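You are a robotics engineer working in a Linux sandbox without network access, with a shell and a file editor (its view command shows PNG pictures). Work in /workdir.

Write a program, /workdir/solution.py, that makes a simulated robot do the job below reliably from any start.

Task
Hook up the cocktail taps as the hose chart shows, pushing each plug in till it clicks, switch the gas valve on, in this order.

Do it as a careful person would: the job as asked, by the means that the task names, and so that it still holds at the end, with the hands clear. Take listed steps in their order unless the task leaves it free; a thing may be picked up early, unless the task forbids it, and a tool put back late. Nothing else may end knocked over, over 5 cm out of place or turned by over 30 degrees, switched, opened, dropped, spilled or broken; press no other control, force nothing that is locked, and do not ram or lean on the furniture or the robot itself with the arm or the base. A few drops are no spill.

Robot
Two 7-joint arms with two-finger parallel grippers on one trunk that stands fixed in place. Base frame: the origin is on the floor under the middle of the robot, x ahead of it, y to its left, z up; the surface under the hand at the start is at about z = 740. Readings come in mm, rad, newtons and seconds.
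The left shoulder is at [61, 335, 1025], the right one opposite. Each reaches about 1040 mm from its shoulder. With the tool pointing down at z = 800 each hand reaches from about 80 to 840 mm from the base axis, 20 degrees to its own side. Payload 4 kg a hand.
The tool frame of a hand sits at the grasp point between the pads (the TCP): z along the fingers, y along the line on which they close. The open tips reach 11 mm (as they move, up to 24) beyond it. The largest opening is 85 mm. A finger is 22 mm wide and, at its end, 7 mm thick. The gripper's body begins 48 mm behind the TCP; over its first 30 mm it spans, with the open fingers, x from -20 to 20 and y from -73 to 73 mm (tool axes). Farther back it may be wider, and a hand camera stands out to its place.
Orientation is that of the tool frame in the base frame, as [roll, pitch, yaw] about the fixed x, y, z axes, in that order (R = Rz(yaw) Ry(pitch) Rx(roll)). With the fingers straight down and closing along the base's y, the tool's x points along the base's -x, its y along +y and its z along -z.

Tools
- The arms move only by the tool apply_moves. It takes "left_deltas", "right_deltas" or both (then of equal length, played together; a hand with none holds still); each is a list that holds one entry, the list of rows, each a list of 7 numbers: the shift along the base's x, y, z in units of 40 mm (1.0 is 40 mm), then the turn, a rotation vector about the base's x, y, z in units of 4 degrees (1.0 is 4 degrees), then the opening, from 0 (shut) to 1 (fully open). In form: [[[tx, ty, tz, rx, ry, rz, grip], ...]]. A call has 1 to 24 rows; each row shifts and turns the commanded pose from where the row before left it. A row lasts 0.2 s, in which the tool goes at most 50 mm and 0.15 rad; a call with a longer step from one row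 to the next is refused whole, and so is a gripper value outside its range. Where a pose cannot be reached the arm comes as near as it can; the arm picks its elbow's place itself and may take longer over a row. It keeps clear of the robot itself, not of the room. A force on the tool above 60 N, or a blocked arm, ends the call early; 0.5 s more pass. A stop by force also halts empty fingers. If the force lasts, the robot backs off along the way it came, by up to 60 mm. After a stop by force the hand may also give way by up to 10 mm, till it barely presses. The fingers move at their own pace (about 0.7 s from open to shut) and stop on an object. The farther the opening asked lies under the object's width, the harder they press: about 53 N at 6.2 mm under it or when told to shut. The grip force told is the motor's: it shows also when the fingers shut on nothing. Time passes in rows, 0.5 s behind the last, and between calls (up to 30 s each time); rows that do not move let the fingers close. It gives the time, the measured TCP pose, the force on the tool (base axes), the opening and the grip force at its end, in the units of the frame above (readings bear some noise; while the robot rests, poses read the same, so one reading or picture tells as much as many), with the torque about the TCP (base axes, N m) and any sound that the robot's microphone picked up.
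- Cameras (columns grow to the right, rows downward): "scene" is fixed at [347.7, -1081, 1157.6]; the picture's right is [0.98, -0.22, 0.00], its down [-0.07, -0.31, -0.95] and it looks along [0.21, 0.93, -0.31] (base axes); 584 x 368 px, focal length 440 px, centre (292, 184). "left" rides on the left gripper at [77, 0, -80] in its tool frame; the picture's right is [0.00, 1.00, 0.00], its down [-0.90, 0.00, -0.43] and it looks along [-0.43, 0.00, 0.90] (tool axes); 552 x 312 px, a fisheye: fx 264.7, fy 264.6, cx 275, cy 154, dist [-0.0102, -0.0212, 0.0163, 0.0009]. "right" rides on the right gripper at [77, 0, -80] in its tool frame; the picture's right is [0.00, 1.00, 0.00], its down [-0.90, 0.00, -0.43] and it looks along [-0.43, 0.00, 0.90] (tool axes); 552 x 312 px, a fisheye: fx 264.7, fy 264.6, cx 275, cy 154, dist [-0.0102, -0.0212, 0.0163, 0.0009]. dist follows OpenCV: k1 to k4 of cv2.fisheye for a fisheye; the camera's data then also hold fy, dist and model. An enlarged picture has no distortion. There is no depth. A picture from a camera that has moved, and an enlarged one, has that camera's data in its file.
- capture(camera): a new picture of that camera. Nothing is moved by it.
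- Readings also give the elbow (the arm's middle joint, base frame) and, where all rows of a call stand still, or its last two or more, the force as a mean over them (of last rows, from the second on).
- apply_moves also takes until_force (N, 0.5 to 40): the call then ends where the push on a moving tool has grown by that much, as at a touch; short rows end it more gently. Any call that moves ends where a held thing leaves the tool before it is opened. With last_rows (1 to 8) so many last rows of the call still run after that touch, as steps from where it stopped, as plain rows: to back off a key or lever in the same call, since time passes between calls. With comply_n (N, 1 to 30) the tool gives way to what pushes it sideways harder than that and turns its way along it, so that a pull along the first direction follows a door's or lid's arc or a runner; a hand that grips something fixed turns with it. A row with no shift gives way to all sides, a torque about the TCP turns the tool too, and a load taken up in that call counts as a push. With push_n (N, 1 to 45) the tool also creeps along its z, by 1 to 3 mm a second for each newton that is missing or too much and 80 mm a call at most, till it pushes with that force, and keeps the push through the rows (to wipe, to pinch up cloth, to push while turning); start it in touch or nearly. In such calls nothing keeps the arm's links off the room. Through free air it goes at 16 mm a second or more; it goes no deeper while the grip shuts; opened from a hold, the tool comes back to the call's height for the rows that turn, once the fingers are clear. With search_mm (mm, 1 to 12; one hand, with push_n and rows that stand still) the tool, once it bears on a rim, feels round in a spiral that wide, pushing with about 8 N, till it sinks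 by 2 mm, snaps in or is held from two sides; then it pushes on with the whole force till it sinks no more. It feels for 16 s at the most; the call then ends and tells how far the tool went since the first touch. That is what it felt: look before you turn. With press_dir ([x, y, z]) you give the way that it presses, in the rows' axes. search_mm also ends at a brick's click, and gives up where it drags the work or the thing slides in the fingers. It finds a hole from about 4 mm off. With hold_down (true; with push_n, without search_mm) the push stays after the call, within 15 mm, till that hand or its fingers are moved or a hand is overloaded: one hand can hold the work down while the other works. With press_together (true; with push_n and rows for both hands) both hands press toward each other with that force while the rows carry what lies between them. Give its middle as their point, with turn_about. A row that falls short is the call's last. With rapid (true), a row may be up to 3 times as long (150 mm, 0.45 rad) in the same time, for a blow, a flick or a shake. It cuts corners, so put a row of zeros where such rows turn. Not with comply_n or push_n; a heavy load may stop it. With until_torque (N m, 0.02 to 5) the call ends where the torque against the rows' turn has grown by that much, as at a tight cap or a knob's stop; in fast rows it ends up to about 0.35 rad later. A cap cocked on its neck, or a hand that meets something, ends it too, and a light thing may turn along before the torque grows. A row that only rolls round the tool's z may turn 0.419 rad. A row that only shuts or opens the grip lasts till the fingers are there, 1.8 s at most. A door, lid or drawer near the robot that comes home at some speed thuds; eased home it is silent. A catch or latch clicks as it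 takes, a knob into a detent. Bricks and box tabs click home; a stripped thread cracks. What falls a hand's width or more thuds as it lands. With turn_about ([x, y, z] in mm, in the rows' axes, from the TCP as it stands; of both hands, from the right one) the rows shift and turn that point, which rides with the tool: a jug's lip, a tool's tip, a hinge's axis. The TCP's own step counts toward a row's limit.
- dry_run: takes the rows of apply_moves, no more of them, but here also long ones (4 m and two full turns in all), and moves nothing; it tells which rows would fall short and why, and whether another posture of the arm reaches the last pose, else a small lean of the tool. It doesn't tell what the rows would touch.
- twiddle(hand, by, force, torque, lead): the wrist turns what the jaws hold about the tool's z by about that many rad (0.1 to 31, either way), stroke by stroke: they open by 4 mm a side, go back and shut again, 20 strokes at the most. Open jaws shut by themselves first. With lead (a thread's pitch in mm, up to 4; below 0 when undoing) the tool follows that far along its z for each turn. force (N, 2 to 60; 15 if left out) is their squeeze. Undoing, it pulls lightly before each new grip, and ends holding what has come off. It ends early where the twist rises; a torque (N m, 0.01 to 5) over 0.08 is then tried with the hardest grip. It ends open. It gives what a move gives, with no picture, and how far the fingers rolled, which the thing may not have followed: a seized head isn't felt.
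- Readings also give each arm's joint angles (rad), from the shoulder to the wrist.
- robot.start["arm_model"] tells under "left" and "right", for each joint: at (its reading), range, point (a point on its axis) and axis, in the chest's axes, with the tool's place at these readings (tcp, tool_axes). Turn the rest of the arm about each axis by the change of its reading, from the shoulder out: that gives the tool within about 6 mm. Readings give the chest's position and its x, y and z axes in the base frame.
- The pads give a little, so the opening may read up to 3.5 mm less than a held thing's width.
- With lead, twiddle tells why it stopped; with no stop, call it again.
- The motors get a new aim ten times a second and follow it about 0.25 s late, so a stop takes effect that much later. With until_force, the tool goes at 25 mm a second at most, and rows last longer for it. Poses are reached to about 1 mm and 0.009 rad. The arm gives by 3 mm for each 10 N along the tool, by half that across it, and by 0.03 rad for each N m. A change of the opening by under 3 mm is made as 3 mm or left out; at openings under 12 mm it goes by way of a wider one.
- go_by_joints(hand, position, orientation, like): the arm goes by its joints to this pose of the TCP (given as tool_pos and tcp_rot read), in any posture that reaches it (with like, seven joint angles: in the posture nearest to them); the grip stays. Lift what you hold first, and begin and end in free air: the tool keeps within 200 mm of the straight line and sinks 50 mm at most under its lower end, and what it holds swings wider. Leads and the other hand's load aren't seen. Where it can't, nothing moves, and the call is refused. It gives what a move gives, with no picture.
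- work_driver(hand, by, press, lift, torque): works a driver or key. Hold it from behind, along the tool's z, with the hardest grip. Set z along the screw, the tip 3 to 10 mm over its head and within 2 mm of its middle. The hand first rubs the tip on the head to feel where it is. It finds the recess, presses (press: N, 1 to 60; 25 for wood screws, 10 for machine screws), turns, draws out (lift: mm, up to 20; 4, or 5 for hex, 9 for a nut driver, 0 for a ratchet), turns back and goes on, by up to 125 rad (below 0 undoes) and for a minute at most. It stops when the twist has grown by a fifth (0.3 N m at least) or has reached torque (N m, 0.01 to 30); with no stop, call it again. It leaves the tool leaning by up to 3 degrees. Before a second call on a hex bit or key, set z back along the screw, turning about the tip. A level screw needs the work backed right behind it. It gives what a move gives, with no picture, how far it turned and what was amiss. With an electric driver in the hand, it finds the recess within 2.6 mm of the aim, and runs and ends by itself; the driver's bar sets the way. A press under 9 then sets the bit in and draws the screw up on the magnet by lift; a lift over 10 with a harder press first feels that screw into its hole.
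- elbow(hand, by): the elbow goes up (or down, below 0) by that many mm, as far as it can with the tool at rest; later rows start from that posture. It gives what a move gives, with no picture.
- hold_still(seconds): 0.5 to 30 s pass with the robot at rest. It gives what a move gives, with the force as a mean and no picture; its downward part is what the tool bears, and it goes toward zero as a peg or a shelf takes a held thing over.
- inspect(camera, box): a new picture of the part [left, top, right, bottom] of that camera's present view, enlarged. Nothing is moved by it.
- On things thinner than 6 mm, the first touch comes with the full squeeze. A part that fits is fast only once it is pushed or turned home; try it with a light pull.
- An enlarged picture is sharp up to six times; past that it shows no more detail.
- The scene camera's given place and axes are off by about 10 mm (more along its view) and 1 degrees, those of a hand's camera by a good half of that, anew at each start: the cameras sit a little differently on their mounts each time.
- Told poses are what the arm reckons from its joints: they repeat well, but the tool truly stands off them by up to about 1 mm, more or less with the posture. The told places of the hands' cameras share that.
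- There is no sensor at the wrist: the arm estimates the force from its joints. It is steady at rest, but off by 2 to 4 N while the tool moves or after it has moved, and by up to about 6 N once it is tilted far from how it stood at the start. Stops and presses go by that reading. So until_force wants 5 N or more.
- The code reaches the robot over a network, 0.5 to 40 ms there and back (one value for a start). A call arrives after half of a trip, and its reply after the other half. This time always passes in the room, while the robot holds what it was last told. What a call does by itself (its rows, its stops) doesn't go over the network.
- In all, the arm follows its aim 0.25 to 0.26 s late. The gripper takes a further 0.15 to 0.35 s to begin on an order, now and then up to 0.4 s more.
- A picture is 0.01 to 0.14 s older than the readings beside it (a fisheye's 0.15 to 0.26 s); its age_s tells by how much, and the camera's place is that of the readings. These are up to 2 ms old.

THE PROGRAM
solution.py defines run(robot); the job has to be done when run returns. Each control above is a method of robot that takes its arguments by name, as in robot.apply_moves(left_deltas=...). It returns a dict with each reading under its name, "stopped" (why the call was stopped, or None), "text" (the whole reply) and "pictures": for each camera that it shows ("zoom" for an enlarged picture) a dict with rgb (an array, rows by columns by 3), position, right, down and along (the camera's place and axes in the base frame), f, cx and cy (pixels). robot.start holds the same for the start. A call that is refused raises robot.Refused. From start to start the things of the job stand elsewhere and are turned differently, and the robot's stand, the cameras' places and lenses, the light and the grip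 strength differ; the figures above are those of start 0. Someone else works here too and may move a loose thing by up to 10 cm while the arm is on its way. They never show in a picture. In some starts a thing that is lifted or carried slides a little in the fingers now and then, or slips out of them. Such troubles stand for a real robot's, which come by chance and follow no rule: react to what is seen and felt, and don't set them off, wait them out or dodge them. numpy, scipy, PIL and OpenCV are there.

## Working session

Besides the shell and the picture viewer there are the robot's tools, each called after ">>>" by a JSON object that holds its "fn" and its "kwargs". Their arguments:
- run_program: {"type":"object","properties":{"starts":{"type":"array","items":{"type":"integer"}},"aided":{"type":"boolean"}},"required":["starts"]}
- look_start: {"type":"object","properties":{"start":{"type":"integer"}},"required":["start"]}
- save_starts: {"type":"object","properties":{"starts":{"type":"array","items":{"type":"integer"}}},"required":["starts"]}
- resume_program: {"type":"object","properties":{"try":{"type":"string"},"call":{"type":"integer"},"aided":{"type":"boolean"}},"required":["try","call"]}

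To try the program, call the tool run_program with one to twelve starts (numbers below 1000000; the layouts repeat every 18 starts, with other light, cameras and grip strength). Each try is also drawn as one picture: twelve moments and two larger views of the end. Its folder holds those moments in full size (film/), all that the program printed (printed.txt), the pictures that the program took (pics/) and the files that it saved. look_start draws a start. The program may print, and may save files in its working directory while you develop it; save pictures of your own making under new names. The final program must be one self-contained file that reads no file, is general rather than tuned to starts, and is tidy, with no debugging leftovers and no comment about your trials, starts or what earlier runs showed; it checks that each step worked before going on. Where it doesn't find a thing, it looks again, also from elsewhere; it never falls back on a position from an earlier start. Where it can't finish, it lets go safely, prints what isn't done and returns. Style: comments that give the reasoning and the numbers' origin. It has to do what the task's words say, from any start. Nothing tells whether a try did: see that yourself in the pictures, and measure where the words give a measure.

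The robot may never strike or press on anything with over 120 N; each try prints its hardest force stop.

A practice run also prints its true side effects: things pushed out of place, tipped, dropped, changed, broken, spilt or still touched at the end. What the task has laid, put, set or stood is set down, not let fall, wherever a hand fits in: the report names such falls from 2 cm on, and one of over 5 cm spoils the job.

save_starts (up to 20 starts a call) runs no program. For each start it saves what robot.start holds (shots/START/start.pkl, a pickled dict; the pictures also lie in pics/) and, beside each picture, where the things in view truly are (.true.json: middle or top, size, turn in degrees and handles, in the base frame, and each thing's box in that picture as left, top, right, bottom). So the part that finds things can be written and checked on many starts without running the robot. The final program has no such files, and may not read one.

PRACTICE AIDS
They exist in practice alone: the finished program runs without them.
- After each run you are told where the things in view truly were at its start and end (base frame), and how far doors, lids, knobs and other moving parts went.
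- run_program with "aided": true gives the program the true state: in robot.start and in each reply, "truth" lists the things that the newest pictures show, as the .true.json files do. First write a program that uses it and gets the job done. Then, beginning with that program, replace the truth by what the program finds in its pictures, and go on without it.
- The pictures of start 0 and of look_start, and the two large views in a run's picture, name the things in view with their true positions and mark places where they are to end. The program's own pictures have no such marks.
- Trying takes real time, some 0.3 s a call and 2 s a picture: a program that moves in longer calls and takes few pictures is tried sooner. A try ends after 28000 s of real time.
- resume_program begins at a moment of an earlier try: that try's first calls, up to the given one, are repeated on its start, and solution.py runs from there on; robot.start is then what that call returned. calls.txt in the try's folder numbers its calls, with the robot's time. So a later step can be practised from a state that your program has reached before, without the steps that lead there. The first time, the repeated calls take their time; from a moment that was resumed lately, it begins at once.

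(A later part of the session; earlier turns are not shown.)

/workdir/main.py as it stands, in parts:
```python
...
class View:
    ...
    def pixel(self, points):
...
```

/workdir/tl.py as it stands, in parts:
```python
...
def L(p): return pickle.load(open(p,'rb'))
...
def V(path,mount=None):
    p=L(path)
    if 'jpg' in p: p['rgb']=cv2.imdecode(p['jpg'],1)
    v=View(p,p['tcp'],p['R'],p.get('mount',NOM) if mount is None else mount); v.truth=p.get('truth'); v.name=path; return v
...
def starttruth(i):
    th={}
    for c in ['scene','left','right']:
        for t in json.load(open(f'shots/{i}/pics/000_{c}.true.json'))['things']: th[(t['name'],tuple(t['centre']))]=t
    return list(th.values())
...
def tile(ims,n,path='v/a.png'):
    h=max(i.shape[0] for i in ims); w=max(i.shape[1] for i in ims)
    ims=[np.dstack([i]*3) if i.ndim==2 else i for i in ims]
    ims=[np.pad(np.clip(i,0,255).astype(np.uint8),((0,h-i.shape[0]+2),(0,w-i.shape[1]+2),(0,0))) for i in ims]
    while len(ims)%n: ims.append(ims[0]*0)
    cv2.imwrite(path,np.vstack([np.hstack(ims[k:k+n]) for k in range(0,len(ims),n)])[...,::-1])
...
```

```bash
cd /workdir && cat src/g_rig.py src/h_bench.py
```

```text
# ---------------------------------------------------------------------------- the arms

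HANDS = ("left", "right")
SIDE = {"left": 1, "right": -1}
OTHER = {"left": "right", "right": "left"}
FULL_GAP = 85.0
HAND_LENGTH = 309.0                      # from the wrist to the grasp point, by the arm model
REACH = (280.0, 705.0)                   # of the wrist from the shoulder, by the elbow's range
DOWN = np.diag([-1.0, 1.0, -1.0])        # fingers down, the camera on the robot's side


@dataclass
class Pose:
    """A tool pose. The camera looks toward `yaw`; `tilt` leans the hand back from there
    and `roll` leans it to the right, which is a turn about a held plug's own axis."""
    at: np.ndarray
    yaw: float = 0.0
    tilt: float = 0.0
    roll: float = 0.0

    @property
    def angles(self):
        return np.array([self.yaw, self.tilt, self.roll])

    @property
    def axes(self):
        turn = Rotation.from_euler("ZXY", [self.yaw, self.roll, -self.tilt], degrees=True)
        return turn.as_matrix() @ DOWN

    def shifted(self, by):
        return Pose(self.at + by, *self.angles)

    @classmethod
    def placing(cls, tool_point, at, yaw, tilt, roll=0.0):
        """The pose that brings a point given in the tool's frame to `at`."""
        pose = cls(np.asarray(at, float), yaw, tilt, roll)
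        return pose.shifted(-pose.axes @ tool_point)


class Rig:
    """The robot's two arms and their cameras, moved by absolute poses."""

    def __init__(self, robot):
        self.robot = robot
        self.reading = robot.start
        self.opening = {hand: min(FULL_GAP, self.gap(hand)) for hand in HANDS}
        self.yaw = {hand: 0.0 for hand in HANDS}     # tells a yaw of 190 from one of -170
        self.mount, self.lens, self.shoulder = {}, {}, {}
        chest = np.array(self.reading["chest axes"]).T
        for hand in HANDS:
            picture, axes = robot.start["pictures"][hand], self.axes(hand)
            camera_axes = np.array([picture[k] for k in ("right", "down", "along")]).T
            self.lens[hand] = picture
            self.shoulder[hand] = (self.reading["chest position"]
                                   + chest @ robot.start["arm_model"][hand]["point"][1])
            self.mount[hand] = (axes.T @ (picture["position"] - self.at(hand)),
                                Rotation.from_matrix(axes.T @ camera_axes).as_matrix())

    def at(self, hand):
        return np.array(self.reading[hand + "_tool_pos"], float)

    def axes(self, hand):
        return Rotation.from_euler("xyz", self.reading[hand + "_tcp_rot"]).as_matrix()

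    def gap(self, hand):
        return self.reading[hand + "_finger_gap"]

    def force(self, hand):
        return np.array(self.reading[hand + "_ft_force"], float)

    def pose(self, hand):
        turn = Rotation.from_matrix(self.axes(hand) @ DOWN)
        yaw, roll, pitch = turn.as_euler("ZXY", degrees=True)
        return Pose(self.at(hand), self.yaw[hand] + wrap(yaw - self.yaw[hand]), -pitch, roll)

    # -- moving

    def rows(self, hand, path, step, turn=7.5):
        """Rows through the poses of `path`, of at most `step` mm and `turn` degrees each."""
        rows, last = [], self.pose(hand)
        for goal in path:
            shift, swing = goal.at - last.at, goal.angles - last.angles
            count = max(1, math.ceil(np.linalg.norm(shift) / step),
                        math.ceil(np.linalg.norm(swing) / turn))
            axes = [Pose(last.at, *(last.angles + swing * k / count)).axes for k in range(count + 1)]
            for before, after in zip(axes, axes[1:]):
                spin = Rotation.from_matrix(after @ before.T).as_rotvec(degrees=True)
                rows.append([*(shift / count / 40), *(spin / 4)])
            last = goal
        return rows

    def _deltas(self, hand, rows):
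        return [[[float(v) for v in row] + [self.opening[hand] / FULL_GAP] for row in rows]]

    def play(self, rows, **options):
        """Play rows for one hand or both. Gives why they were stopped, or None."""
        length = max(len(r) for r in rows.values())
        rows = {hand: r + [[0.0] * 6] * (length - len(r)) for hand, r in rows.items()}
        for first in range(0, length, 24):
            deltas = {hand + "_deltas": self._deltas(hand, r[first:first + 24])
                      for hand, r in rows.items()}
            self.reading = self.robot.apply_moves(**deltas, **options)
            for hand in rows:
                self.yaw[hand] = self.pose(hand).yaw
            if self.reading["stopped"]:
                break
        return self.reading["stopped"]

    def move(self, paths, step=46.0, rest=0, **options):
        """Move each hand of `paths` along its poses, then stand still for `rest` rows.

        Tells whether they got there. A picture is up to 0.26 s old, so an exact one
        needs some rows of rest first.
        """
        rows = {hand: self.rows(hand, path, step) for hand, path in paths.items()}
        length = max(len(r) for r in rows.values()) + rest
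        rows = {hand: r + [[0.0] * 6] * (length - len(r)) for hand, r in rows.items()}
        return not self.play(rows, **options) and all(
            np.linalg.norm(self.at(hand) - path[-1].at) < 8
            and np.abs(self.pose(hand).angles - path[-1].angles).max() < 3
            for hand, path in paths.items())

    def grip(self, hand, opening):
        self.opening[hand] = opening
        self.play({hand: [[0.0] * 6]})

    # -- reach and posture

    def wrist_distance(self, hand, pose):
        return np.linalg.norm(pose.at - HAND_LENGTH * pose.axes[:, 2] - self.shoulder[hand])

    def reaches(self, hand, pose, margin=0.0):
        return REACH[0] + margin < self.wrist_distance(hand, pose) < REACH[1] - margin

    def detour(self, hand, path, away):
        """The path, bent toward `away` wherever the wrist would come too near the shoulder."""
        bent, last = [], self.pose(hand)
        for goal in path:
            count = math.ceil(np.linalg.norm(goal.at - last.at) / 45)
            for share in np.arange(1, count) / max(count, 1):
                pose = Pose(last.at + share * (goal.at - last.at),
                            *(last.angles + share * (goal.angles - last.angles)))
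                if self.wrist_distance(hand, pose) < REACH[0]:
                    while self.wrist_distance(hand, pose) < REACH[0] + 10:
                        pose = pose.shifted(5 * away)
                    bent.append(pose)
            bent.append(goal)
            last = goal
        return bent

    def well_poised(self, hand):
        """Whether the arm is still in the working posture, away from its joints' ends."""
        joints = self.reading[hand + "_joint angles"]
        return joints[1] > 0 and -2.3 < joints[2] < 0.3 and joints[4] < 0 and joints[5] < 0

    def tool_for(self, hand, joints):
        """The tool's place and axes at these joint angles, by the robot's own arm model."""
        model = self.robot.start["arm_model"][hand]
        turn, shift = np.eye(3), np.zeros(3)
        for axis, point, change in zip(model["axis"], model["point"], joints - np.array(model["at"])):
            joint = Rotation.from_rotvec(unit(axis) * change).as_matrix()
            shift = shift + turn @ (point - joint @ point)
            turn = turn @ joint
        chest = np.array(self.reading["chest axes"]).T
        return (self.reading["chest position"] + chest @ (turn @ model["tcp"] + shift),
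                chest @ turn @ np.array(model["tool_axes"]).T)

    def turn_wrist_over(self, hand):
        """Take up the working posture: elbow out and joint 6 bent the negative way.

        Joint 7 is then near the middle of its range with the camera facing the units,
        so that the hand can take plugs that point left or right and turn them the short
        way, without a twist in the hose. The wrist goes over high up and out to the
        side, clear of the gas bottle and the taps. Both arms read the same angles.
        """
        now = np.array(self.reading[hand + "_joint angles"])
        work = np.array([-0.9, 0.35, -1.0, 1.6, -2.8, -1.35, -0.4])
        out = np.array([-0.6, 0.2, -0.4, 1.6, 0.1, 1.35, np.clip(now[6], -2.5, 2.5)])
        legs = [work] if now[5] < 0 and now[4] < 0 else [out, (out + work) / 2, work]
        for joints in legs:
            at, axes = self.tool_for(hand, joints)
            try:
                self.reading = self.robot.go_by_joints(
                    hand=hand, position=at.tolist(), like=joints.tolist(),
                    orientation=Rotation.from_matrix(axes).as_euler("xyz").tolist())
            except self.robot.Refused:
                continue                         # the next leg may still find a way
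        self.yaw[hand] = 0.0
        return self.well_poised(hand)

    # -- looking

    def _view(self, hand, picture):
        return View(picture, self.at(hand), self.axes(hand), self.mount[hand], hand)

    def start_views(self):
        return [self._view(hand, self.lens[hand]) for hand in HANDS]

    def capture(self, hand):
        return self._view(hand, self.robot.capture(camera=hand)["pictures"][hand])

    def zoom(self, hand, points):
        """An enlarged picture that takes in these places, as far as the camera sees them."""
        whole = self._view(hand, self.lens[hand])
        height, width = whole.rgb.shape[:2]
        uv = whole.pixel(np.reshape(points, (-1, 3)))
        low = np.clip(np.floor(uv.min(0)), [60, 0], [width - 100, height - 40])
        high = np.clip(np.ceil(uv.max(0)), low + 40, [width - 60, height])
        reply = self.robot.inspect(camera=hand, box=[int(v) for v in (*low, *high)])
        return self._view(hand, reply["pictures"]["zoom"])


# ---------------------------------------------------------------------------- what lies where

FINGER_TIP = 23.5                # the nearly shut fingers reach so far beyond the grasp point
PAD_HALF = 11.0
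# The hand's outline by depth along the tool's z: half its thickness, and half its width
# at an opening of 28. From the task's figures and the other hand's pictures of it.
OUTLINE = np.array([(-130, 40, 45), (-82, 38, 60), (-65, 20, 66), (-45, 20, 60),
                    (-22, 20, 44), (-10, 13, 30), (FINGER_TIP, PAD_HALF, 21)], float)
CAMERA_CORNERS = np.array([(100, y, z) for y in (-25, 25) for z in (-62, -100)], float)
YAW_RANGE = {"left": -205.0, "right": -155.0}    # each wrist turns a full round from here
HOLD_TILT = 8.0                  # leaning back so far keeps the knuckles off the fronts
HOLD_ALONG = -2.0                # the pads' middle, from the middle of the body
TETHER = 470.0                   # so far from its other end a plug still has a slack hose
UNSEEN = 300.0                   # a plug that has jumped this far could be any plug


@dataclass
class Grip:
    """A way to take a plug. Only an upright grip on the body will do for pushing it in;
    the others serve to tow it to a better place."""
    hand: str
    pose: Pose
    opening: float
    along: float
    upright: bool
    cost: float
    middle: np.ndarray           # the plug's middle and axis in the tool's frame
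    axis: np.ndarray

    @property
    def on_body(self):
        return abs(self.along) < BODY_HALF


class Bench:
    """What is known of the plugs, and where the hands can go among them."""

    def __init__(self, rig, station, links):
        self.rig, self.station = rig, station
        self.loose = [Plug(colour, None, None) for _, _, colour in links for _ in range(2)]
        self.seated = {}             # port: plug
        self.tops = []               # the newest top views
        self.phantoms = []           # places where a close look showed no plug after all

    def lying(self, colour):
        return [plug for plug in self.loose if plug.colour == colour]

    def take_stock(self, plugs, found):
        """Tell which of the `found` is which of the known `plugs`.

        Mostly all but one hose have stayed put. The root of the distance makes the
        match keep those where they were, and leaves what has moved to the moved one.
        """
        cost = np.full((len(plugs), len(found) + len(plugs)), 5.5)       # 5.5: not seen at all
        for i, plug in enumerate(plugs):
            for j, seen in enumerate(found):
                moved = UNSEEN if plug.at is None else (
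                    np.linalg.norm(seen.at - plug.at) + 30 * np.linalg.norm(seen.axis - plug.axis))
                cost[i, j] = math.sqrt(min(moved, UNSEEN)) / 4 + 6 * max(0.7 - seen.score, 0)
        for i, j in zip(*linear_sum_assignment(cost)):
            if j < len(found):
                plugs[i].at, plugs[i].axis, plugs[i].score = found[j].at, found[j].axis, found[j].score
            else:
                plugs[i].score = 0.0

    # -- room

    def room(self, pose):
        """By how many mm the hand clears the fronts and the plugs that sit in them."""
        depths = np.linspace(OUTLINE[0, 0], FINGER_TIP, 32)
        halves = np.array([np.interp(depths, OUTLINE[:, 0], OUTLINE[:, k]) for k in (1, 2)])
        hull = np.vstack([np.c_[i * halves[0], j * halves[1], depths]
                          for i in (-1, 1) for j in (-1, 0, 1)] + [CAMERA_CORNERS])
        hull = pose.at + hull @ pose.axes.T
        out, side = self.station.local(hull)
        beside = np.abs(side + 2 * UNIT_PITCH) - 2 * UNIT_PITCH - FRONT[0] / 2
        least = np.max([out, beside, hull[:, 2] - TABLE - FRONT[1]], 0).min()
        for port in self.seated:                 # the plug, and the hose as far as it stands out
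            points = self.station.socket(port) - np.arange(0, 70, 10)[:, None] * self.station.inward
            x, y, z = ((points - pose.at) @ pose.axes).T
            gaps = [np.abs(v) - np.interp(z, OUTLINE[:, 0], OUTLINE[:, k]) for k, v in ((1, x), (2, y))]
            least = min(least, np.max([*gaps, z - FINGER_TIP], 0).min() - PLUG_RADIUS)
        return least

    def taken(self, points, tops, plug):
        """Whether hoses, or plugs other than `plug`, lie at these places."""
        taken = np.any([top.taken(points) for top in tops], 0)
        for other in self.loose:
            if other is not plug and other.score > 0:
                along, across = ((points - other.at) @ heading(other.yaw + a) for a in (0, 90))
                taken |= (np.abs(along) < 19) & (np.abs(across) < 11)
                taken |= (np.abs(along - 3) < 29) & (np.abs(across) < 5)
        return taken

    # -- grips

    def facing(self, hand, yaw):
        return (yaw - YAW_RANGE[hand]) % 360 + YAW_RANGE[hand]

    def grip_pose(self, hand, at, yaw, tilt, lean, opening):
        """The pose with the fingers at `at` and their lowest corner on the table."""
        turned = math.radians(yaw - self.station.yaw)                    # `lean`: toward the robot
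        pose = Pose(at, self.facing(hand, yaw), tilt + lean * math.cos(turned), -lean * math.sin(turned))
        half = (opening + 2 * PLUG_RADIUS) / 4 + 7                       # half way shut
        lowest = at[2] + pose.axes[2, 2] * FINGER_TIP - np.abs(pose.axes[2, :2]) @ [PAD_HALF, half]
        return pose.shifted(pose.axes[:, 2] * (TABLE - 0.3 - lowest) / pose.axes[2, 2])

    def hands_for(self, port):
        """The hands that can push a plug into this socket, the nearer first."""
        socket = self.station.socket(port)
        pose = Pose.placing([0, 0, 17], socket - BODY_HALF * self.station.inward,
                            self.station.yaw, HOLD_TILT)
        hands = sorted(HANDS, key=lambda hand: self.rig.wrist_distance(hand, pose))
        return hands[:1] + [hand for hand in hands[1:] if self.rig.reaches(hand, pose, 40)]

    def can_take(self, hands, at, yaw):
        """Whether one of the hands could take a plug there upright, hoses aside."""
        poses = {hand: self.grip_pose(hand, at, yaw, HOLD_TILT, 0, 28) for hand in hands}
        return any(self.rig.reaches(hand, pose, 15) and self.room(pose) > 12
                   for hand, pose in poses.items())

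    def best_grip(self, plug, wanted, tops, hands=HANDS, failed=()):
        """The most promising grip by one of `hands`, or None. An upright grip by a
        `wanted` hand costs under 20; one that can only tow costs more."""
        grips = []
        # Along the plug, opening, radius there, cost. The last two: nipple and ferrule.
        for along, opening, radius, cost in ((HOLD_ALONG, 28, 8, 0), (HOLD_ALONG, 23, 8, 3),
                                             (-6, 23, 8, 6), (2, 23, 8, 8),
                                             (30, 18, 3.5, 28), (-30, 20, 4.5, 32)):
            at = plug.at + along * heading(plug.yaw)
            swept = [at + a * heading(plug.yaw) + b * heading(plug.yaw + 90)
                     for a in np.linspace(-PAD_HALF, PAD_HALF, 6)
                     for b in np.outer((-1, 1), np.linspace(radius + 3.5, opening / 2 + 7, 4)).ravel()]
            cost += 200 * self.taken(np.array(swept), tops, plug).mean() + 15 * failed.count(along)
            for hand, lean in itertools.product(hands, (None, 0, 10, 16, 22, 28, -12, -22)):
                upright = lean is None
                if upright and (hand not in wanted or abs(along) > BODY_HALF):
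                    continue
                pose = self.grip_pose(hand, at, plug.yaw, HOLD_TILT * upright, lean or 0, opening)
                room = self.room(pose)
                if room > 0 and self.rig.reaches(hand, pose):
                    extra = 0 if upright else 20 * (abs(along) < BODY_HALF) + abs(lean) / 3
                    extra += 2 * max(4 - room, 0) + self.rig.wrist_distance(hand, pose) / 300
                    grips.append(Grip(hand, pose, opening, along, upright, cost + extra,
                                      (plug.at - pose.at) @ pose.axes, plug.axis @ pose.axes))
        return min(grips, key=lambda grip: grip.cost, default=None)

    def free_spot(self, plug, carrier, wanted, anchor):
        """The nearest clear place from which a `wanted` hand can take the plug, or None.

        `anchor` is the socket that holds the hose's other end, if one does.
        """
        station, ahead = self.station, heading(plug.yaw)
        spots = np.array([station.place(out, side, PLUG_RADIUS) for out in range(90, 291, 10)
                          for side in np.arange(COUNTER_ENDS[1] + 130, COUNTER_ENDS[0] - 120, 15)])
        patch = grid([0, 0, 0], ahead, heading(plug.yaw + 90), 30, 30, 4.0).reshape(-1, 3)
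        crowd = self.taken(spots[:, None] + patch, self.tops, plug).mean(1)
        way = np.linalg.norm(spots - plug.at, axis=1)
        # Going backward would push the plug into a loop of its own hose.
        cost = way + 2 * np.maximum((plug.at - spots) @ ahead, 0) + 2500 * crowd + 40 * (crowd > 0)
        for k in np.argsort(cost):
            if (way[k] > 35 and (anchor is None or np.linalg.norm(spots[k] - anchor) < TETHER)
                    and self.can_take([carrier], spots[k], plug.yaw)
                    and self.can_take(wanted, spots[k], plug.yaw)):
                return spots[k]
        return None
```

```bash
cd /workdir && cat src/i_job.py; cat tl.py
```

```text
# ---------------------------------------------------------------------------- the job

CRUISE = 165.0                   # at this height the fingers clear the units and the valve
LOOKOUT = (223.0, 370.0)         # out and up: from here a camera sees the counter's whole depth
LOOKOUT_SIDES = {"left": -80.0, "right": -620.0}
APART = 420.0                    # between the hands, so that neither wrist is in the way
LANE = 115.0                     # a plug is carried so far out, clear of those that sit
SURE, DOUBTFUL = 0.7, 0.45       # scores: a plug for sure; worth an enlarged picture


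class Job:
    def __init__(self, robot):
        self.rig = Rig(robot)
        self.station = self.bench = self.links = None
        self.valve_open = False

    # -- getting about

    def rise(self, hand, height=CRUISE):
        pose = self.rig.pose(hand)
        return [pose.shifted(UP * (TABLE + height - pose.at[2]))] if pose.at[2] < TABLE + height - 25 else []

    def travel(self, goals, rest=3):
        """Take empty hands to these poses, over everything. Tells whether they got there."""
        rig = self.rig
        for again in (False, True):
            for hand in goals:
                if again or not rig.well_poised(hand):
                    self.poise(hand)
            paths = {hand: rig.detour(hand, self.rise(hand) + [goal], UP) for hand, goal in goals.items()}
            if rig.move(paths, rest=rest):
                return True
        return False

    def poise(self, hand):
        """Go back to the working posture, from well above and before the equipment."""
        pose = self.rig.pose(hand)
        out, side = self.station.local(pose.at)
        clear = Pose(self.station.place(max(out, 180), side, max(pose.at[2] - TABLE, 300)), *pose.angles)
        self.rig.move({hand: self.rise(hand) + [clear]})
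        self.rig.turn_wrist_over(hand)

    def lookout(self, hand, side):
        """The pose for looking down at the counter, as near to `side` as the arm reaches."""
        for share in np.linspace(1, 0, 21):
            at = LOOKOUT_SIDES[hand] + share * (side - LOOKOUT_SIDES[hand])
            pose = Pose(self.station.place(LOOKOUT[0], at, LOOKOUT[1]), self.station.yaw)
            if self.rig.reaches(hand, pose, 15):
                break
        return pose

    def make_way(self, hand, at):
        """Send the other, empty hand aside if this one is to go to `at`."""
        other, side = OTHER[hand], self.station.local(at)[1]
        limit = side + SIDE[other] * APART
        now = self.rig.at(other)
        if SIDE[other] * (self.station.local(now)[1] - limit) < -20 or now[2] < TABLE + 300:
            side = SIDE[other] * max(SIDE[other] * limit, SIDE[other] * LOOKOUT_SIDES[other])
            self.travel({other: self.lookout(other, side)}, rest=0)

    # -- getting to know the place

    def find_units(self):
        """Place the row roughly, looking round from above if the first pictures don't show it."""
        rig = self.rig
        self.station = find_station(rig.start_views())
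        for hand in ("right", "left"):
            if not (rig.turn_wrist_over(hand) or rig.turn_wrist_over(hand)):
                raise Failure(f"the {hand} arm can't take up its working posture")
        for yaw in (0, -25, 25):
            if self.station is None:
                rig.move({hand: [Pose(np.array([330, 230 * SIDE[hand], TABLE + 400]), yaw, 15)]
                          for hand in HANDS}, rest=3)
                self.station = find_station([rig.capture(hand) for hand in HANDS])
        if self.station is None:
            raise Failure("the row of units isn't seen")

    def read_links(self):
        """Read the chart behind the row, from a second and third place if need be."""
        rig, station = self.rig, self.station
        for out, side, height, tilt in ((135, -310, 520, 52), (170, -400, 480, 55), (100, -250, 560, 45),
                                        (200, -340, 540, 48)):
            at = station.place(out, side, height)
            hand = "left" if at[1] > 0 else "right"
            self.make_way(hand, at)
            self.travel({hand: Pose(at, station.yaw, tilt)}, rest=1)
            places = chart_blocks(rig.capture(hand), station)
            if places is not None:
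                self.links = read_chart(rig.zoom(hand, places[::20, ::20]), station)
            self.poise(hand)
            if self.links:
                return
        raise Failure("the hose chart can't be read")

    def calibrate(self):
        """Look at the sockets from several sides: turning about them tells an offset
        of a camera on its hand from an offset of the whole row."""
        rig, told, views = self.rig, dict(self.rig.mount), []
        for extra in (0, 25):
            for sides, yaw, distance, height in (((0, -425), 0, 120, 200), ((-85, -595), 40, 110, 190),
                                                 ((-85, -595), -40, 110, 190), ((-255, -680), 0, 80, 180)):
                facing = self.station.yaw + yaw
                aims = {hand: self.station.place(0, side + extra, height + extra)
                        for hand, side in zip(HANDS, sides)}
                self.travel({hand: Pose(aim - distance * heading(facing), facing, 15)
                             for hand, aim in aims.items()})
                for hand, aim in aims.items():
                    around = grid([*aim[:2], TABLE + SOCKET_HEIGHT], self.station.left, UP, 150, 50, 50)
                    views.append((hand, rig.zoom(hand, around)))
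            station, mounts, counts = calibrate(views, self.station, told)
            if min(counts.values()) >= 9:
                self.station, rig.mount = station, mounts
                return
        raise Failure("too few sockets are seen")

    # -- finding plugs

    def look_down(self, hand, middle, half_length, half_depth):
        station = self.station
        middle = np.array([middle[0], middle[1], TABLE])
        corners = [middle + i * (half_length + 25) * station.left + j * half_depth * station.inward
                   for i in (-1, 1) for j in (-1, 1)]
        return TopView(self.rig.zoom(hand, corners), middle, half_length, half_depth, station)

    def seek(self, plugs, tops):
        """Find these plugs of one colour anew, with an enlarged look at doubtful finds."""
        if not plugs:
            return
        colour, sources = plugs[0].colour, {}
        for top in tops:
            sources.update({plug: top.view.hand for plug in top.plugs(colour, 10)})
        found = []
        for plug in distinct(sources)[:len(plugs) + 5]:
            if plug.score < SURE:
                if (len(found) >= len(plugs) or plug.score < DOUBTFUL
                        or any(np.linalg.norm(plug.at - at) < 10 for at in self.bench.phantoms)):
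                    continue
                view = self.rig.zoom(sources[plug], grid(plug.at, [1, 0, 0], [0, 1, 0], 50, 50, 50))
                plug = fit_lying(view, plug)
            if plug.score > DOUBTFUL + 0.1:
                found.append(plug)
        self.bench.take_stock(plugs, found)

    def survey(self, shift=0.0):
        """Look over the whole counter with both hands; `shift` changes the point of view."""
        sides = {hand: LOOKOUT_SIDES[hand] + shift for hand in HANDS}
        self.travel({hand: self.lookout(hand, sides[hand]) for hand in HANDS})
        self.bench.tops = [self.look_down(hand, self.station.place(180, LOOKOUT_SIDES[hand] + half, 0), 190, 180)
                           for hand in HANDS for half in (160, -170)]
        for colour in ("red", "white"):
            self.seek(self.bench.lying(colour), self.bench.tops)

    def find(self, plugs):
        """Survey until these plugs are seen, or all points of view are used up."""
        for shift in (0, 90, -90):
            self.survey(shift)
            if all(plug.score > 0 for plug in plugs):
                return True
        return False

    def look_closely(self, hand, plug):
        """Hover over a plug and place it exactly. Gives the top view, or None if it has gone."""
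        over = plug.at + 32 * heading(plug.yaw)      # the plug is then 12 degrees off the vertical
        pose = Pose(np.array([over[0], over[1], TABLE + CRUISE]), self.bench.facing(hand, plug.yaw))
        while self.rig.wrist_distance(hand, pose) < REACH[0] + 10:
            pose = pose.shifted(10 * UP)
        while not self.rig.reaches(hand, pose) and pose.at[2] < TABLE + 200:
            pose = pose.shifted(10 * unit((self.rig.shoulder[hand] - pose.at) * [1, 1, 0]))
        self.make_way(hand, pose.at)
        if not self.travel({hand: pose}):
            return None
        top = self.look_down(hand, plug.at, 55, 55)
        near = [seen for seen in top.plugs(plug.colour, 3) + [fit_lying(top.view, plug)]
                if np.linalg.norm((seen.at - plug.at)[:2]) < 22 and seen.score > DOUBTFUL]
        if not near:
            self.bench.phantoms.append(plug.at)
            return None
        seen = max(near, key=lambda seen: seen.score - np.linalg.norm(seen.at - plug.at) / 100)
        plug.at, plug.axis, plug.score = seen.at, seen.axis, seen.score
        return top

    # -- taking plugs

    def holds(self, grip):
        low, high = (13.0, 17.5) if grip.on_body else (3.0, 11.0)
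        return low < self.rig.gap(grip.hand) < high

    def close_on(self, grip):
        """Go down to the grip and shut. Tells whether the fingers got down to the table."""
        rig, hand, back = self.rig, grip.hand, -grip.pose.axes[:, 2]
        rig.opening[hand] = grip.opening
        if not rig.move({hand: [grip.pose.shifted(120 * back), grip.pose.shifted(35 * back)]}, step=30):
            return False
        rig.move({hand: [grip.pose.shifted(10 * back)]}, step=5, until_force=10)
        if not rig.reading["stopped"]:
            rig.move({hand: [grip.pose]}, step=2.5, until_force=10)
        short = (rig.at(hand) - grip.pose.at) @ back
        if short < 9:                                # else they stand on something, above the plug
            rig.grip(hand, 0)
        return short < 2.5

    def let_go(self, hand, opening=28.0):
        self.rig.grip(hand, opening)
        pose = self.rig.pose(hand)
        self.rig.move({hand: [pose.shifted(-110 * pose.axes[:, 2])]}, step=25)

    def held_plug(self, grip, colour):
        """The plug where the grip has it, by the arm's readings."""
        axes = self.rig.axes(grip.hand)
        return Plug(colour, self.rig.at(grip.hand) + axes @ grip.middle, axes @ grip.axis)

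    def note_lying(self, grip, plug):
        """The plug has left the fingers: it should be on the table under them."""
        held = self.held_plug(grip, plug.colour)
        plug.at, plug.axis = np.array([*held.at[:2], TABLE + PLUG_RADIUS]), heading(held.yaw)
        if plug not in self.bench.loose:
            self.bench.loose.append(plug)

    def tow(self, grip, plug, wanted, anchor):
        """Carry a plug just over the hoses to a clear place and set it down there."""
        rig, hand = self.rig, grip.hand
        self.note_lying(grip, plug)
        spot = self.bench.free_spot(plug, hand, wanted, anchor)
        if spot is not None:
            self.make_way(hand, spot)
            start = rig.pose(hand)
            end = Pose.placing(grip.middle, spot + 2 * UP, start.yaw, HOLD_TILT * grip.upright)
            lifted = start.shifted(3 * UP + 30 * unit((spot - plug.at) * [1, 1, 0])) if start.roll ** 2 > 4 else start
            path = [lifted, lifted.shifted(20 * UP), end.shifted(20 * UP)]
            if rig.move({hand: rig.detour(hand, path, self.station.inward)}, step=5, until_force=15):
                rig.move({hand: [end]}, step=4, until_force=8)
            self.note_lying(grip, plug)
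        self.let_go(hand, grip.opening)

    def fetch(self, plug, port, anchor=None):
        """Get the plug into a hand that can push it into `port`; gives the grip."""
        bench, wanted, failed = self.bench, self.bench.hands_for(port), []
        for _ in range(9):
            grip = bench.best_grip(plug, wanted, bench.tops, failed=failed) if plug.score > 0 else None
            top = grip and self.look_closely(grip.hand, plug)
            grip = top and bench.best_grip(plug, wanted, [top], [grip.hand], failed)
            if not grip:
                self.find([plug])
                continue
            down = self.close_on(grip)
            if not self.holds(grip):
                failed.append(grip.along)
                self.let_go(grip.hand, grip.opening + 3)
            elif down and grip.upright:
                bench.loose.remove(plug)
                return grip
            else:
                grip.middle = (plug.at - self.rig.at(grip.hand)) @ self.rig.axes(grip.hand)
                self.tow(grip, plug, wanted, anchor)
        raise Failure(f"a {plug.colour} plug for {PORTS[port]} can't be taken")

    def carry(self, grip, places, **options):
        """Take the held plug's middle through (place, yaw)s. Tells whether it is still held."""
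        path = [Pose.placing(grip.middle, at, yaw, HOLD_TILT) for at, yaw in places]
        self.make_way(grip.hand, path[-1].at)
        there = self.rig.move({grip.hand: self.rig.detour(grip.hand, path, self.station.inward)}, **options)
        return there and self.holds(grip)

    # -- finding a hose's other end

    def draw_out(self, grip, first, ports):
        """Draw the hose lengthwise by its held plug while the other hand watches.

        Gives the plug that follows, or None. The drawing goes on till that plug lies
        where it can be taken, and near enough to stay put while the first goes in.
        """
        rig, bench, station, watcher = self.rig, self.bench, self.station, OTHER[grip.hand]
        others, wanted = bench.lying(first.colour), bench.hands_for(ports[1])
        second = others[0] if len(others) == 1 else None
        way = math.copysign(1, first.axis @ station.left)
        out, side = station.local(first.at)
        out, yaw = np.clip(out, LANE - 15, COUNTER_DEPTH - 70), rig.pose(grip.hand).yaw

        def suits(at):
            return (np.linalg.norm(at - station.socket(ports[0])) < TETHER + 20
                    and bench.can_take(wanted, at, station.yaw - 90 * way))

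        def watch():
            """See the plugs near the hose's far end; give how far each has moved."""
            middle = station.place(180, side - way * HOSE_SPAN, 0)
            self.travel({watcher: self.lookout(watcher, SIDE[watcher] * max(
                SIDE[watcher] * station.local(middle)[1], SIDE[watcher] * side + APART))})
            top = self.look_down(watcher, middle, 200, 180)
            near = {plug: plug.at for plug in others if plug.score == 0 or top.covers(plug.at)}
            self.seek(list(near), [top])
            return top, {plug: np.linalg.norm(plug.at - at) for plug, at in near.items()
                         if at is not None and plug.score > 0}

        self.carry(grip, [(first.at + (SOCKET_HEIGHT - PLUG_RADIUS) * UP, yaw)], step=12)
        top, _ = watch()
        for _ in range(6):
            if second and second.score > 0 and suits(second.at):
                taking = bench.best_grip(second, wanted, [top])
                if taking and taking.cost < 12:
                    break
            far = second.at if second and second.score > 0 else station.place(out, side - way * HOSE_SPAN, PLUG_RADIUS)
            length = next((d for d in range(70, 300, 25) if suits(far + way * d * station.left)), 70)
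            goal = np.clip(side + way * length, COUNTER_ENDS[1] + 50, COUNTER_ENDS[0] - 50)
            pose = Pose.placing(grip.middle, station.place(out, goal, SOCKET_HEIGHT), yaw, HOLD_TILT)
            while rig.wrist_distance(grip.hand, pose) < REACH[0] + 10:
                out, pose = out - 5, pose.shifted(5 * station.inward)
            length, side = abs(goal - side), goal
            if length < 25 or not rig.reaches(grip.hand, pose) or not self.holds(grip):
                break
            # Slowly and feeling for force: the far plug may catch in a hose that is already in.
            free = self.carry(grip, [(station.place(out, side, SOCKET_HEIGHT), yaw)], step=5, until_force=12)
            top, moved = watch()
            followers = [plug for plug, by in moved.items() if by > max(0.4 * length, 15)
                         and HOSE_SPAN - 90 < np.linalg.norm(plug.at - rig.at(grip.hand)) < HOSE_SPAN + 20]
            if len(followers) == 1 and second is None:
                second = followers[0]
            if not free:
                break
        return second

    # -- pushing plugs in

    def sight_held(self, grip, colour, socket):
        """Measure how the plug sits in the fingers; gives where the socket is seen."""
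        guess = self.held_plug(grip, colour)
        view = self.rig.zoom(grip.hand, grid(guess.at + 8 * guess.axis, guess.axis, self.station.left, 40, 20, 20))
        starts = [Plug(colour, guess.at + along * guess.axis, unit(guess.axis + up * UP))
                  for along, up in ((0, 0), (-5, 0), (5, 0), (0, 0.25), (0, -0.25))]
        plug = max((fit_plug(view, start, (5, 1.5, 3, 2, 8)) for start in starts),
                   key=lambda fit: fit.score - np.linalg.norm(fit.at - guess.at) / 200
                   - np.linalg.norm(fit.axis - guess.axis) / 10)
        if plug.score > DOUBTFUL:
            grip.middle, grip.axis = (plug.at - view.tcp) @ view.tool_axes, plug.axis @ view.tool_axes
        seen = find_socket(view, self.station, socket, 4)
        return socket if seen is None else seen

    def aimed(self, grip, socket, gap):
        """The pose that holds the plug level with its tip `gap` before the socket."""
        tilt = math.degrees(math.atan2(grip.axis[2], -grip.axis[0]))
        return Pose.placing(grip.middle + TIP * grip.axis, socket - gap * self.station.inward,
                            self.station.yaw, tilt)

    def push_home(self, hand):
        """Push along the socket, feeling for the hole if the tip is off it; tells of a click."""
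        self.rig.play({hand: [[0.0] * 6] * 4}, push_n=45, search_mm=5, press_dir=self.station.inward.tolist())
        return "snap" in self.rig.reading["text"]

    def insert(self, grip, plug, port):
        """Push the held plug into its socket and let go. If that fails, it ends up on the table."""
        rig, station, hand = self.rig, self.station, grip.hand
        socket, now = station.socket(port), self.held_plug(grip, plug.colour)
        out, side = station.local(now.at)
        yaw = rig.pose(hand).yaw
        lane = (socket - LANE * station.inward, station.yaw)
        route = [(station.place(out, side, SOCKET_HEIGHT), yaw),
                 (station.place(max(out, LANE), side, SOCKET_HEIGHT), yaw), lane]
        if self.carry(grip, route, step=22):
            for _ in range(3):
                rig.move({hand: [self.aimed(grip, socket, 14)]}, step=15, rest=3)
                seen = self.sight_held(grip, plug.colour, socket)
                if not self.holds(grip) or self.bench.room(self.aimed(grip, seen, BODY_HALF - TIP)) < -2:
                    break                            # it has slid so that the hand would strike
                rig.move({hand: [self.aimed(grip, seen, 2)]}, step=6, until_force=10)
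                if self.push_home(hand):
                    self.let_go(hand)
                    self.bench.seated[port] = plug
                    return True
                pose = rig.pose(hand)
                rig.move({hand: [pose.shifted(-20 * station.inward)]}, step=4)
            self.carry(grip, [lane], step=15)
        if self.holds(grip):
            self.tow(grip, plug, self.bench.hands_for(port), None)
        else:
            self.note_lying(grip, plug)
            self.let_go(hand)
        return False

    def plug_in(self, plug, port, anchor, grip=None):
        for _ in range(4):
            if grip is None:
                self.find([plug])
                grip = self.fetch(plug, port, anchor)
            if self.insert(grip, plug, port):
                return
            grip = None
        raise Failure(f"the plug doesn't go into {PORTS[port]}")

    # -- one hose

    def choose(self, links, shunned):
        """The plug to begin with, and its line of the chart with that plug's port first.

        Hoses near the fronts come first: seated plugs would stand over them, while those
        farther out can later be laid over the finished ones.
        """
        options = []
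        for link in links:
            for plug in self.bench.lying(link[2]):
                if plug.score == 0:
                    continue
                out, side = self.station.local(plug.at)
                points_left = plug.axis @ self.station.left > 0
                ports = link[:2] if points_left else link[1::-1]
                grip = self.bench.best_grip(plug, self.bench.hands_for(ports[0]), self.bench.tops)
                if grip:
                    back = (side - self.station.local(self.station.socket(ports[0]))[1]) * (1 if points_left else -1)
                    left_to_draw = COUNTER_ENDS[0] - side if points_left else side - COUNTER_ENDS[1]
                    cost = (out + grip.cost + 0.15 * abs(back) + 2 * max(130 - left_to_draw, 0)
                            + 150 * (grip.hand != ("left" if points_left else "right"))
                            + 200 * shunned.count(plug))
                    options.append((cost, plug, ports, link))
        return min(options, key=lambda option: option[0], default=(None,) * 4)[1:]

    def hook_up(self):
        todo, shunned = list(self.links), []
        while todo:
            self.find(self.bench.loose)
            first, ports, link = self.choose(todo, shunned)
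            if first is None or len(shunned) > 5:
                raise Failure("no hose is found whose ends can be told")
            grip = self.fetch(first, ports[0])
            second = self.draw_out(grip, first, ports)
            if second is None:
                shunned.append(first)
                self.put_away(grip, first, ports[0])
                continue
            self.plug_in(first, ports[0], None, grip)
            self.plug_in(second, ports[1], self.station.socket(ports[0]))
            todo.remove(link)

    def put_away(self, grip, plug, port):
        if self.holds(grip):
            self.tow(grip, plug, self.bench.hands_for(port), None)
        else:
            self.note_lying(grip, plug)
            self.let_go(grip.hand)

    def do(self):
        self.find_units()
        self.read_links()
        self.calibrate()
        self.bench = Bench(self.rig, self.station, self.links)
        self.hook_up()
        self.survey()


def run(robot):
    job = Job(robot)
    try:
        job.do()
    except Failure as failure:
        print("Not done:", failure)
import pickle, json, glob, time
from main import *
from dev import true_plugs
np.set_printoptions(suppress=True,linewidth=170)
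def L(p): return pickle.load(open(p,'rb'))
def R_of(e): return Rotation.from_euler('xyz',e).as_matrix()
NOM=(np.array([77.,0,-80]),np.array([[0,1,0],[-0.9028,0,-0.43],[-0.43,0,0.9028]]).T)
def V(path,mount=None):
    p=L(path)
    if 'jpg' in p: p['rgb']=cv2.imdecode(p['jpg'],1)
    v=View(p,p['tcp'],p['R'],p.get('mount',NOM) if mount is None else mount); v.truth=p.get('truth'); v.name=path; return v
def startviews(i):
    s=L(f'shots/{i}/start.pkl')
    return [View(s['pictures'][h],np.array(s[h+'_tool_pos']),R_of(s[h+'_tcp_rot']),NOM) for h in('left','right')]
def starttruth(i):
    th={}
    for c in ['scene','left','right']:
        for t in json.load(open(f'shots/{i}/pics/000_{c}.true.json'))['things']: th[(t['name'],tuple(t['centre']))]=t
    return list(th.values())
def truestation(T):
    v=[t for t in T if t['name']=='gas valve'][0]['pivot']; return Station(np.array([v[0]-35.5,v[1],795.]),0.)
def tile(ims,n,path='v/a.png'):
    h=max(i.shape[0] for i in ims); w=max(i.shape[1] for i in ims)
    ims=[np.dstack([i]*3) if i.ndim==2 else i for i in ims]
    ims=[np.pad(np.clip(i,0,255).astype(np.uint8),((0,h-i.shape[0]+2),(0,w-i.shape[1]+2),(0,0))) for i in ims]
    while len(ims)%n: ims.append(ims[0]*0)
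    cv2.imwrite(path,np.vstack([np.hstack(ims[k:k+n]) for k in range(0,len(ims),n)])[...,::-1])
def calibrated(run):
    import os
    c=f'{run}/cal.pkl'
    if os.path.exists(c): return L(c)
    T=L(f'{run}/truth0.pkl'); ts=truestation(T)
    vs=[(f.split('_')[-1][:-4],V(f)) for f in sorted(glob.glob(f'{run}/v*calib*'))]
    told={h:v.picture['mount'] for h,v in vs}; m={}
    st,m0,_=calibrate(vs,ts,told)
    for h in told:
        S=[(v,*s) for hh,v in vs if hh==h for s in sight_sockets(v.remounted(m0[h]),st,5)]
        def un(p): return (told[h][0]+p[:3],Rotation.from_rotvec(p[3:],degrees=True).as_matrix()@told[h][1])
        def res(p): return np.r_[np.ravel([np.cross(ts.socket(k)-v.remounted(un(p)).position,v.remounted(un(p)).ray(px)) for v,k,px in S])/.7,p/([6]*3+[.6]*3)]
        m[h]=un(least_squares(res,np.zeros(6),loss='cauchy').x)
    pickle.dump((T,ts,m),open(c,'wb')); return T,ts,m
def hand_of(f): return f.split('_')[-1][:-4]
def overlay(v,p,crop=None):
    im=v.rgb.copy(); line=p.at-v.position
    rows,_,_=plug_edges(line@p.axis/np.linalg.norm(np.cross(line,p.axis))); side=unit(np.cross(p.axis,line))
    r=rows.reshape(-1,5)
    for u in v.pixel(p.at+r[:,:3]@np.array([p.axis,side,np.cross(p.axis,side)])): cv2.circle(im,tuple(np.rint(u).astype(int)),1,(0,255,0),-1)
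    return im
```

```bash
cd /workdir && ls runs/ && ls runs/008_start0 | head -60 && ./py -c "
from tl import *
T=starttruth(0)
for t in T:
    if 'valve' in t['name'] or 'bottle' in t['name'] or 'GAS' in t['name'].upper(): print(t)
"
```

```text
002_start0
003_start0
003_start1
003_start2
003_start3
003_start4
003_start5
003_start6
003_start7
003_start8
004_start0
004_start3
005_start3
006_start3
007_start2
008_start0
008_start10
008_start12
008_start16
008_start3
008_start4
008_start5
008_start9
009_start3
cal.pkl
calls.txt
film
film.png
pics
printed.txt
solution.py
truth0.pkl
v001_chart_right.pkl
v002_chart_right.pkl
v003_calib_left.pkl
v004_calib_right.pkl
v005_calib_left.pkl
v006_calib_right.pkl
v007_calib_left.pkl
v008_calib_right.pkl
v009_survey_left.pkl
v010_survey_left.pkl
v011_survey_right.pkl
v012_survey_right.pkl
v013_hover_left.pkl
v014_hover_right.pkl
v015_hover_left.pkl
v016_hover_left.pkl
v017_hover_right.pkl
{'name': 'gas valve', 'centre': [656.0, 190.0, 876.0], 'moves': 'turns', 'axis': [0.0, 0.0, 1.0], 'pivot': [656.0, 190.0, 857.0], 'now': 0.0, 'shut_open': [0.0, 90.0], 'box': [548, 177, 567, 193]}
```

```bash
cd /workdir && ./py -c "
from tl import *
ims=[]
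for i in (0,3,4,5,9,12,16,10):
    v=V(f'runs/008_start{i}/v003_calib_left.pkl')
    T=L(f'runs/008_start{i}/truth0.pkl'); c=np.array([t for t in T if t['name']=='gas valve'][0]['centre'])
    print(i,c,v.position.round(),v.rgb.shape, v.pixel(c).round())
    ims.append(cv2.resize(v.rgb,(480,int(480*v.rgb.shape[0]/v.rgb.shape[1]))))
tile(ims,4)
"
```

```text
0 [656. 190. 876.] [385. 118. 980.] (552, 552, 3) [368. 392.]
3 [656. 240. 876.] [390. 172. 981.] (552, 552, 3) [370. 393.]
4 [706. 240. 876.] [435. 171. 980.] (552, 552, 3) [362. 398.]
5 [556. 190. 876.] [277. 126. 981.] (552, 552, 3) [356. 399.]
9 [606. 340. 876.] [344. 269. 979.] (552, 552, 3) [372. 385.]
12 [606. 190. 876.] [337. 127. 981.] (552, 552, 3) [363. 398.]
16 [606. 290. 876.] [320. 228. 979.] (552, 552, 3) [358. 398.]
10 [656. 190. 876.] [398. 140. 979.] (552, 552, 3) [345. 389.]
```

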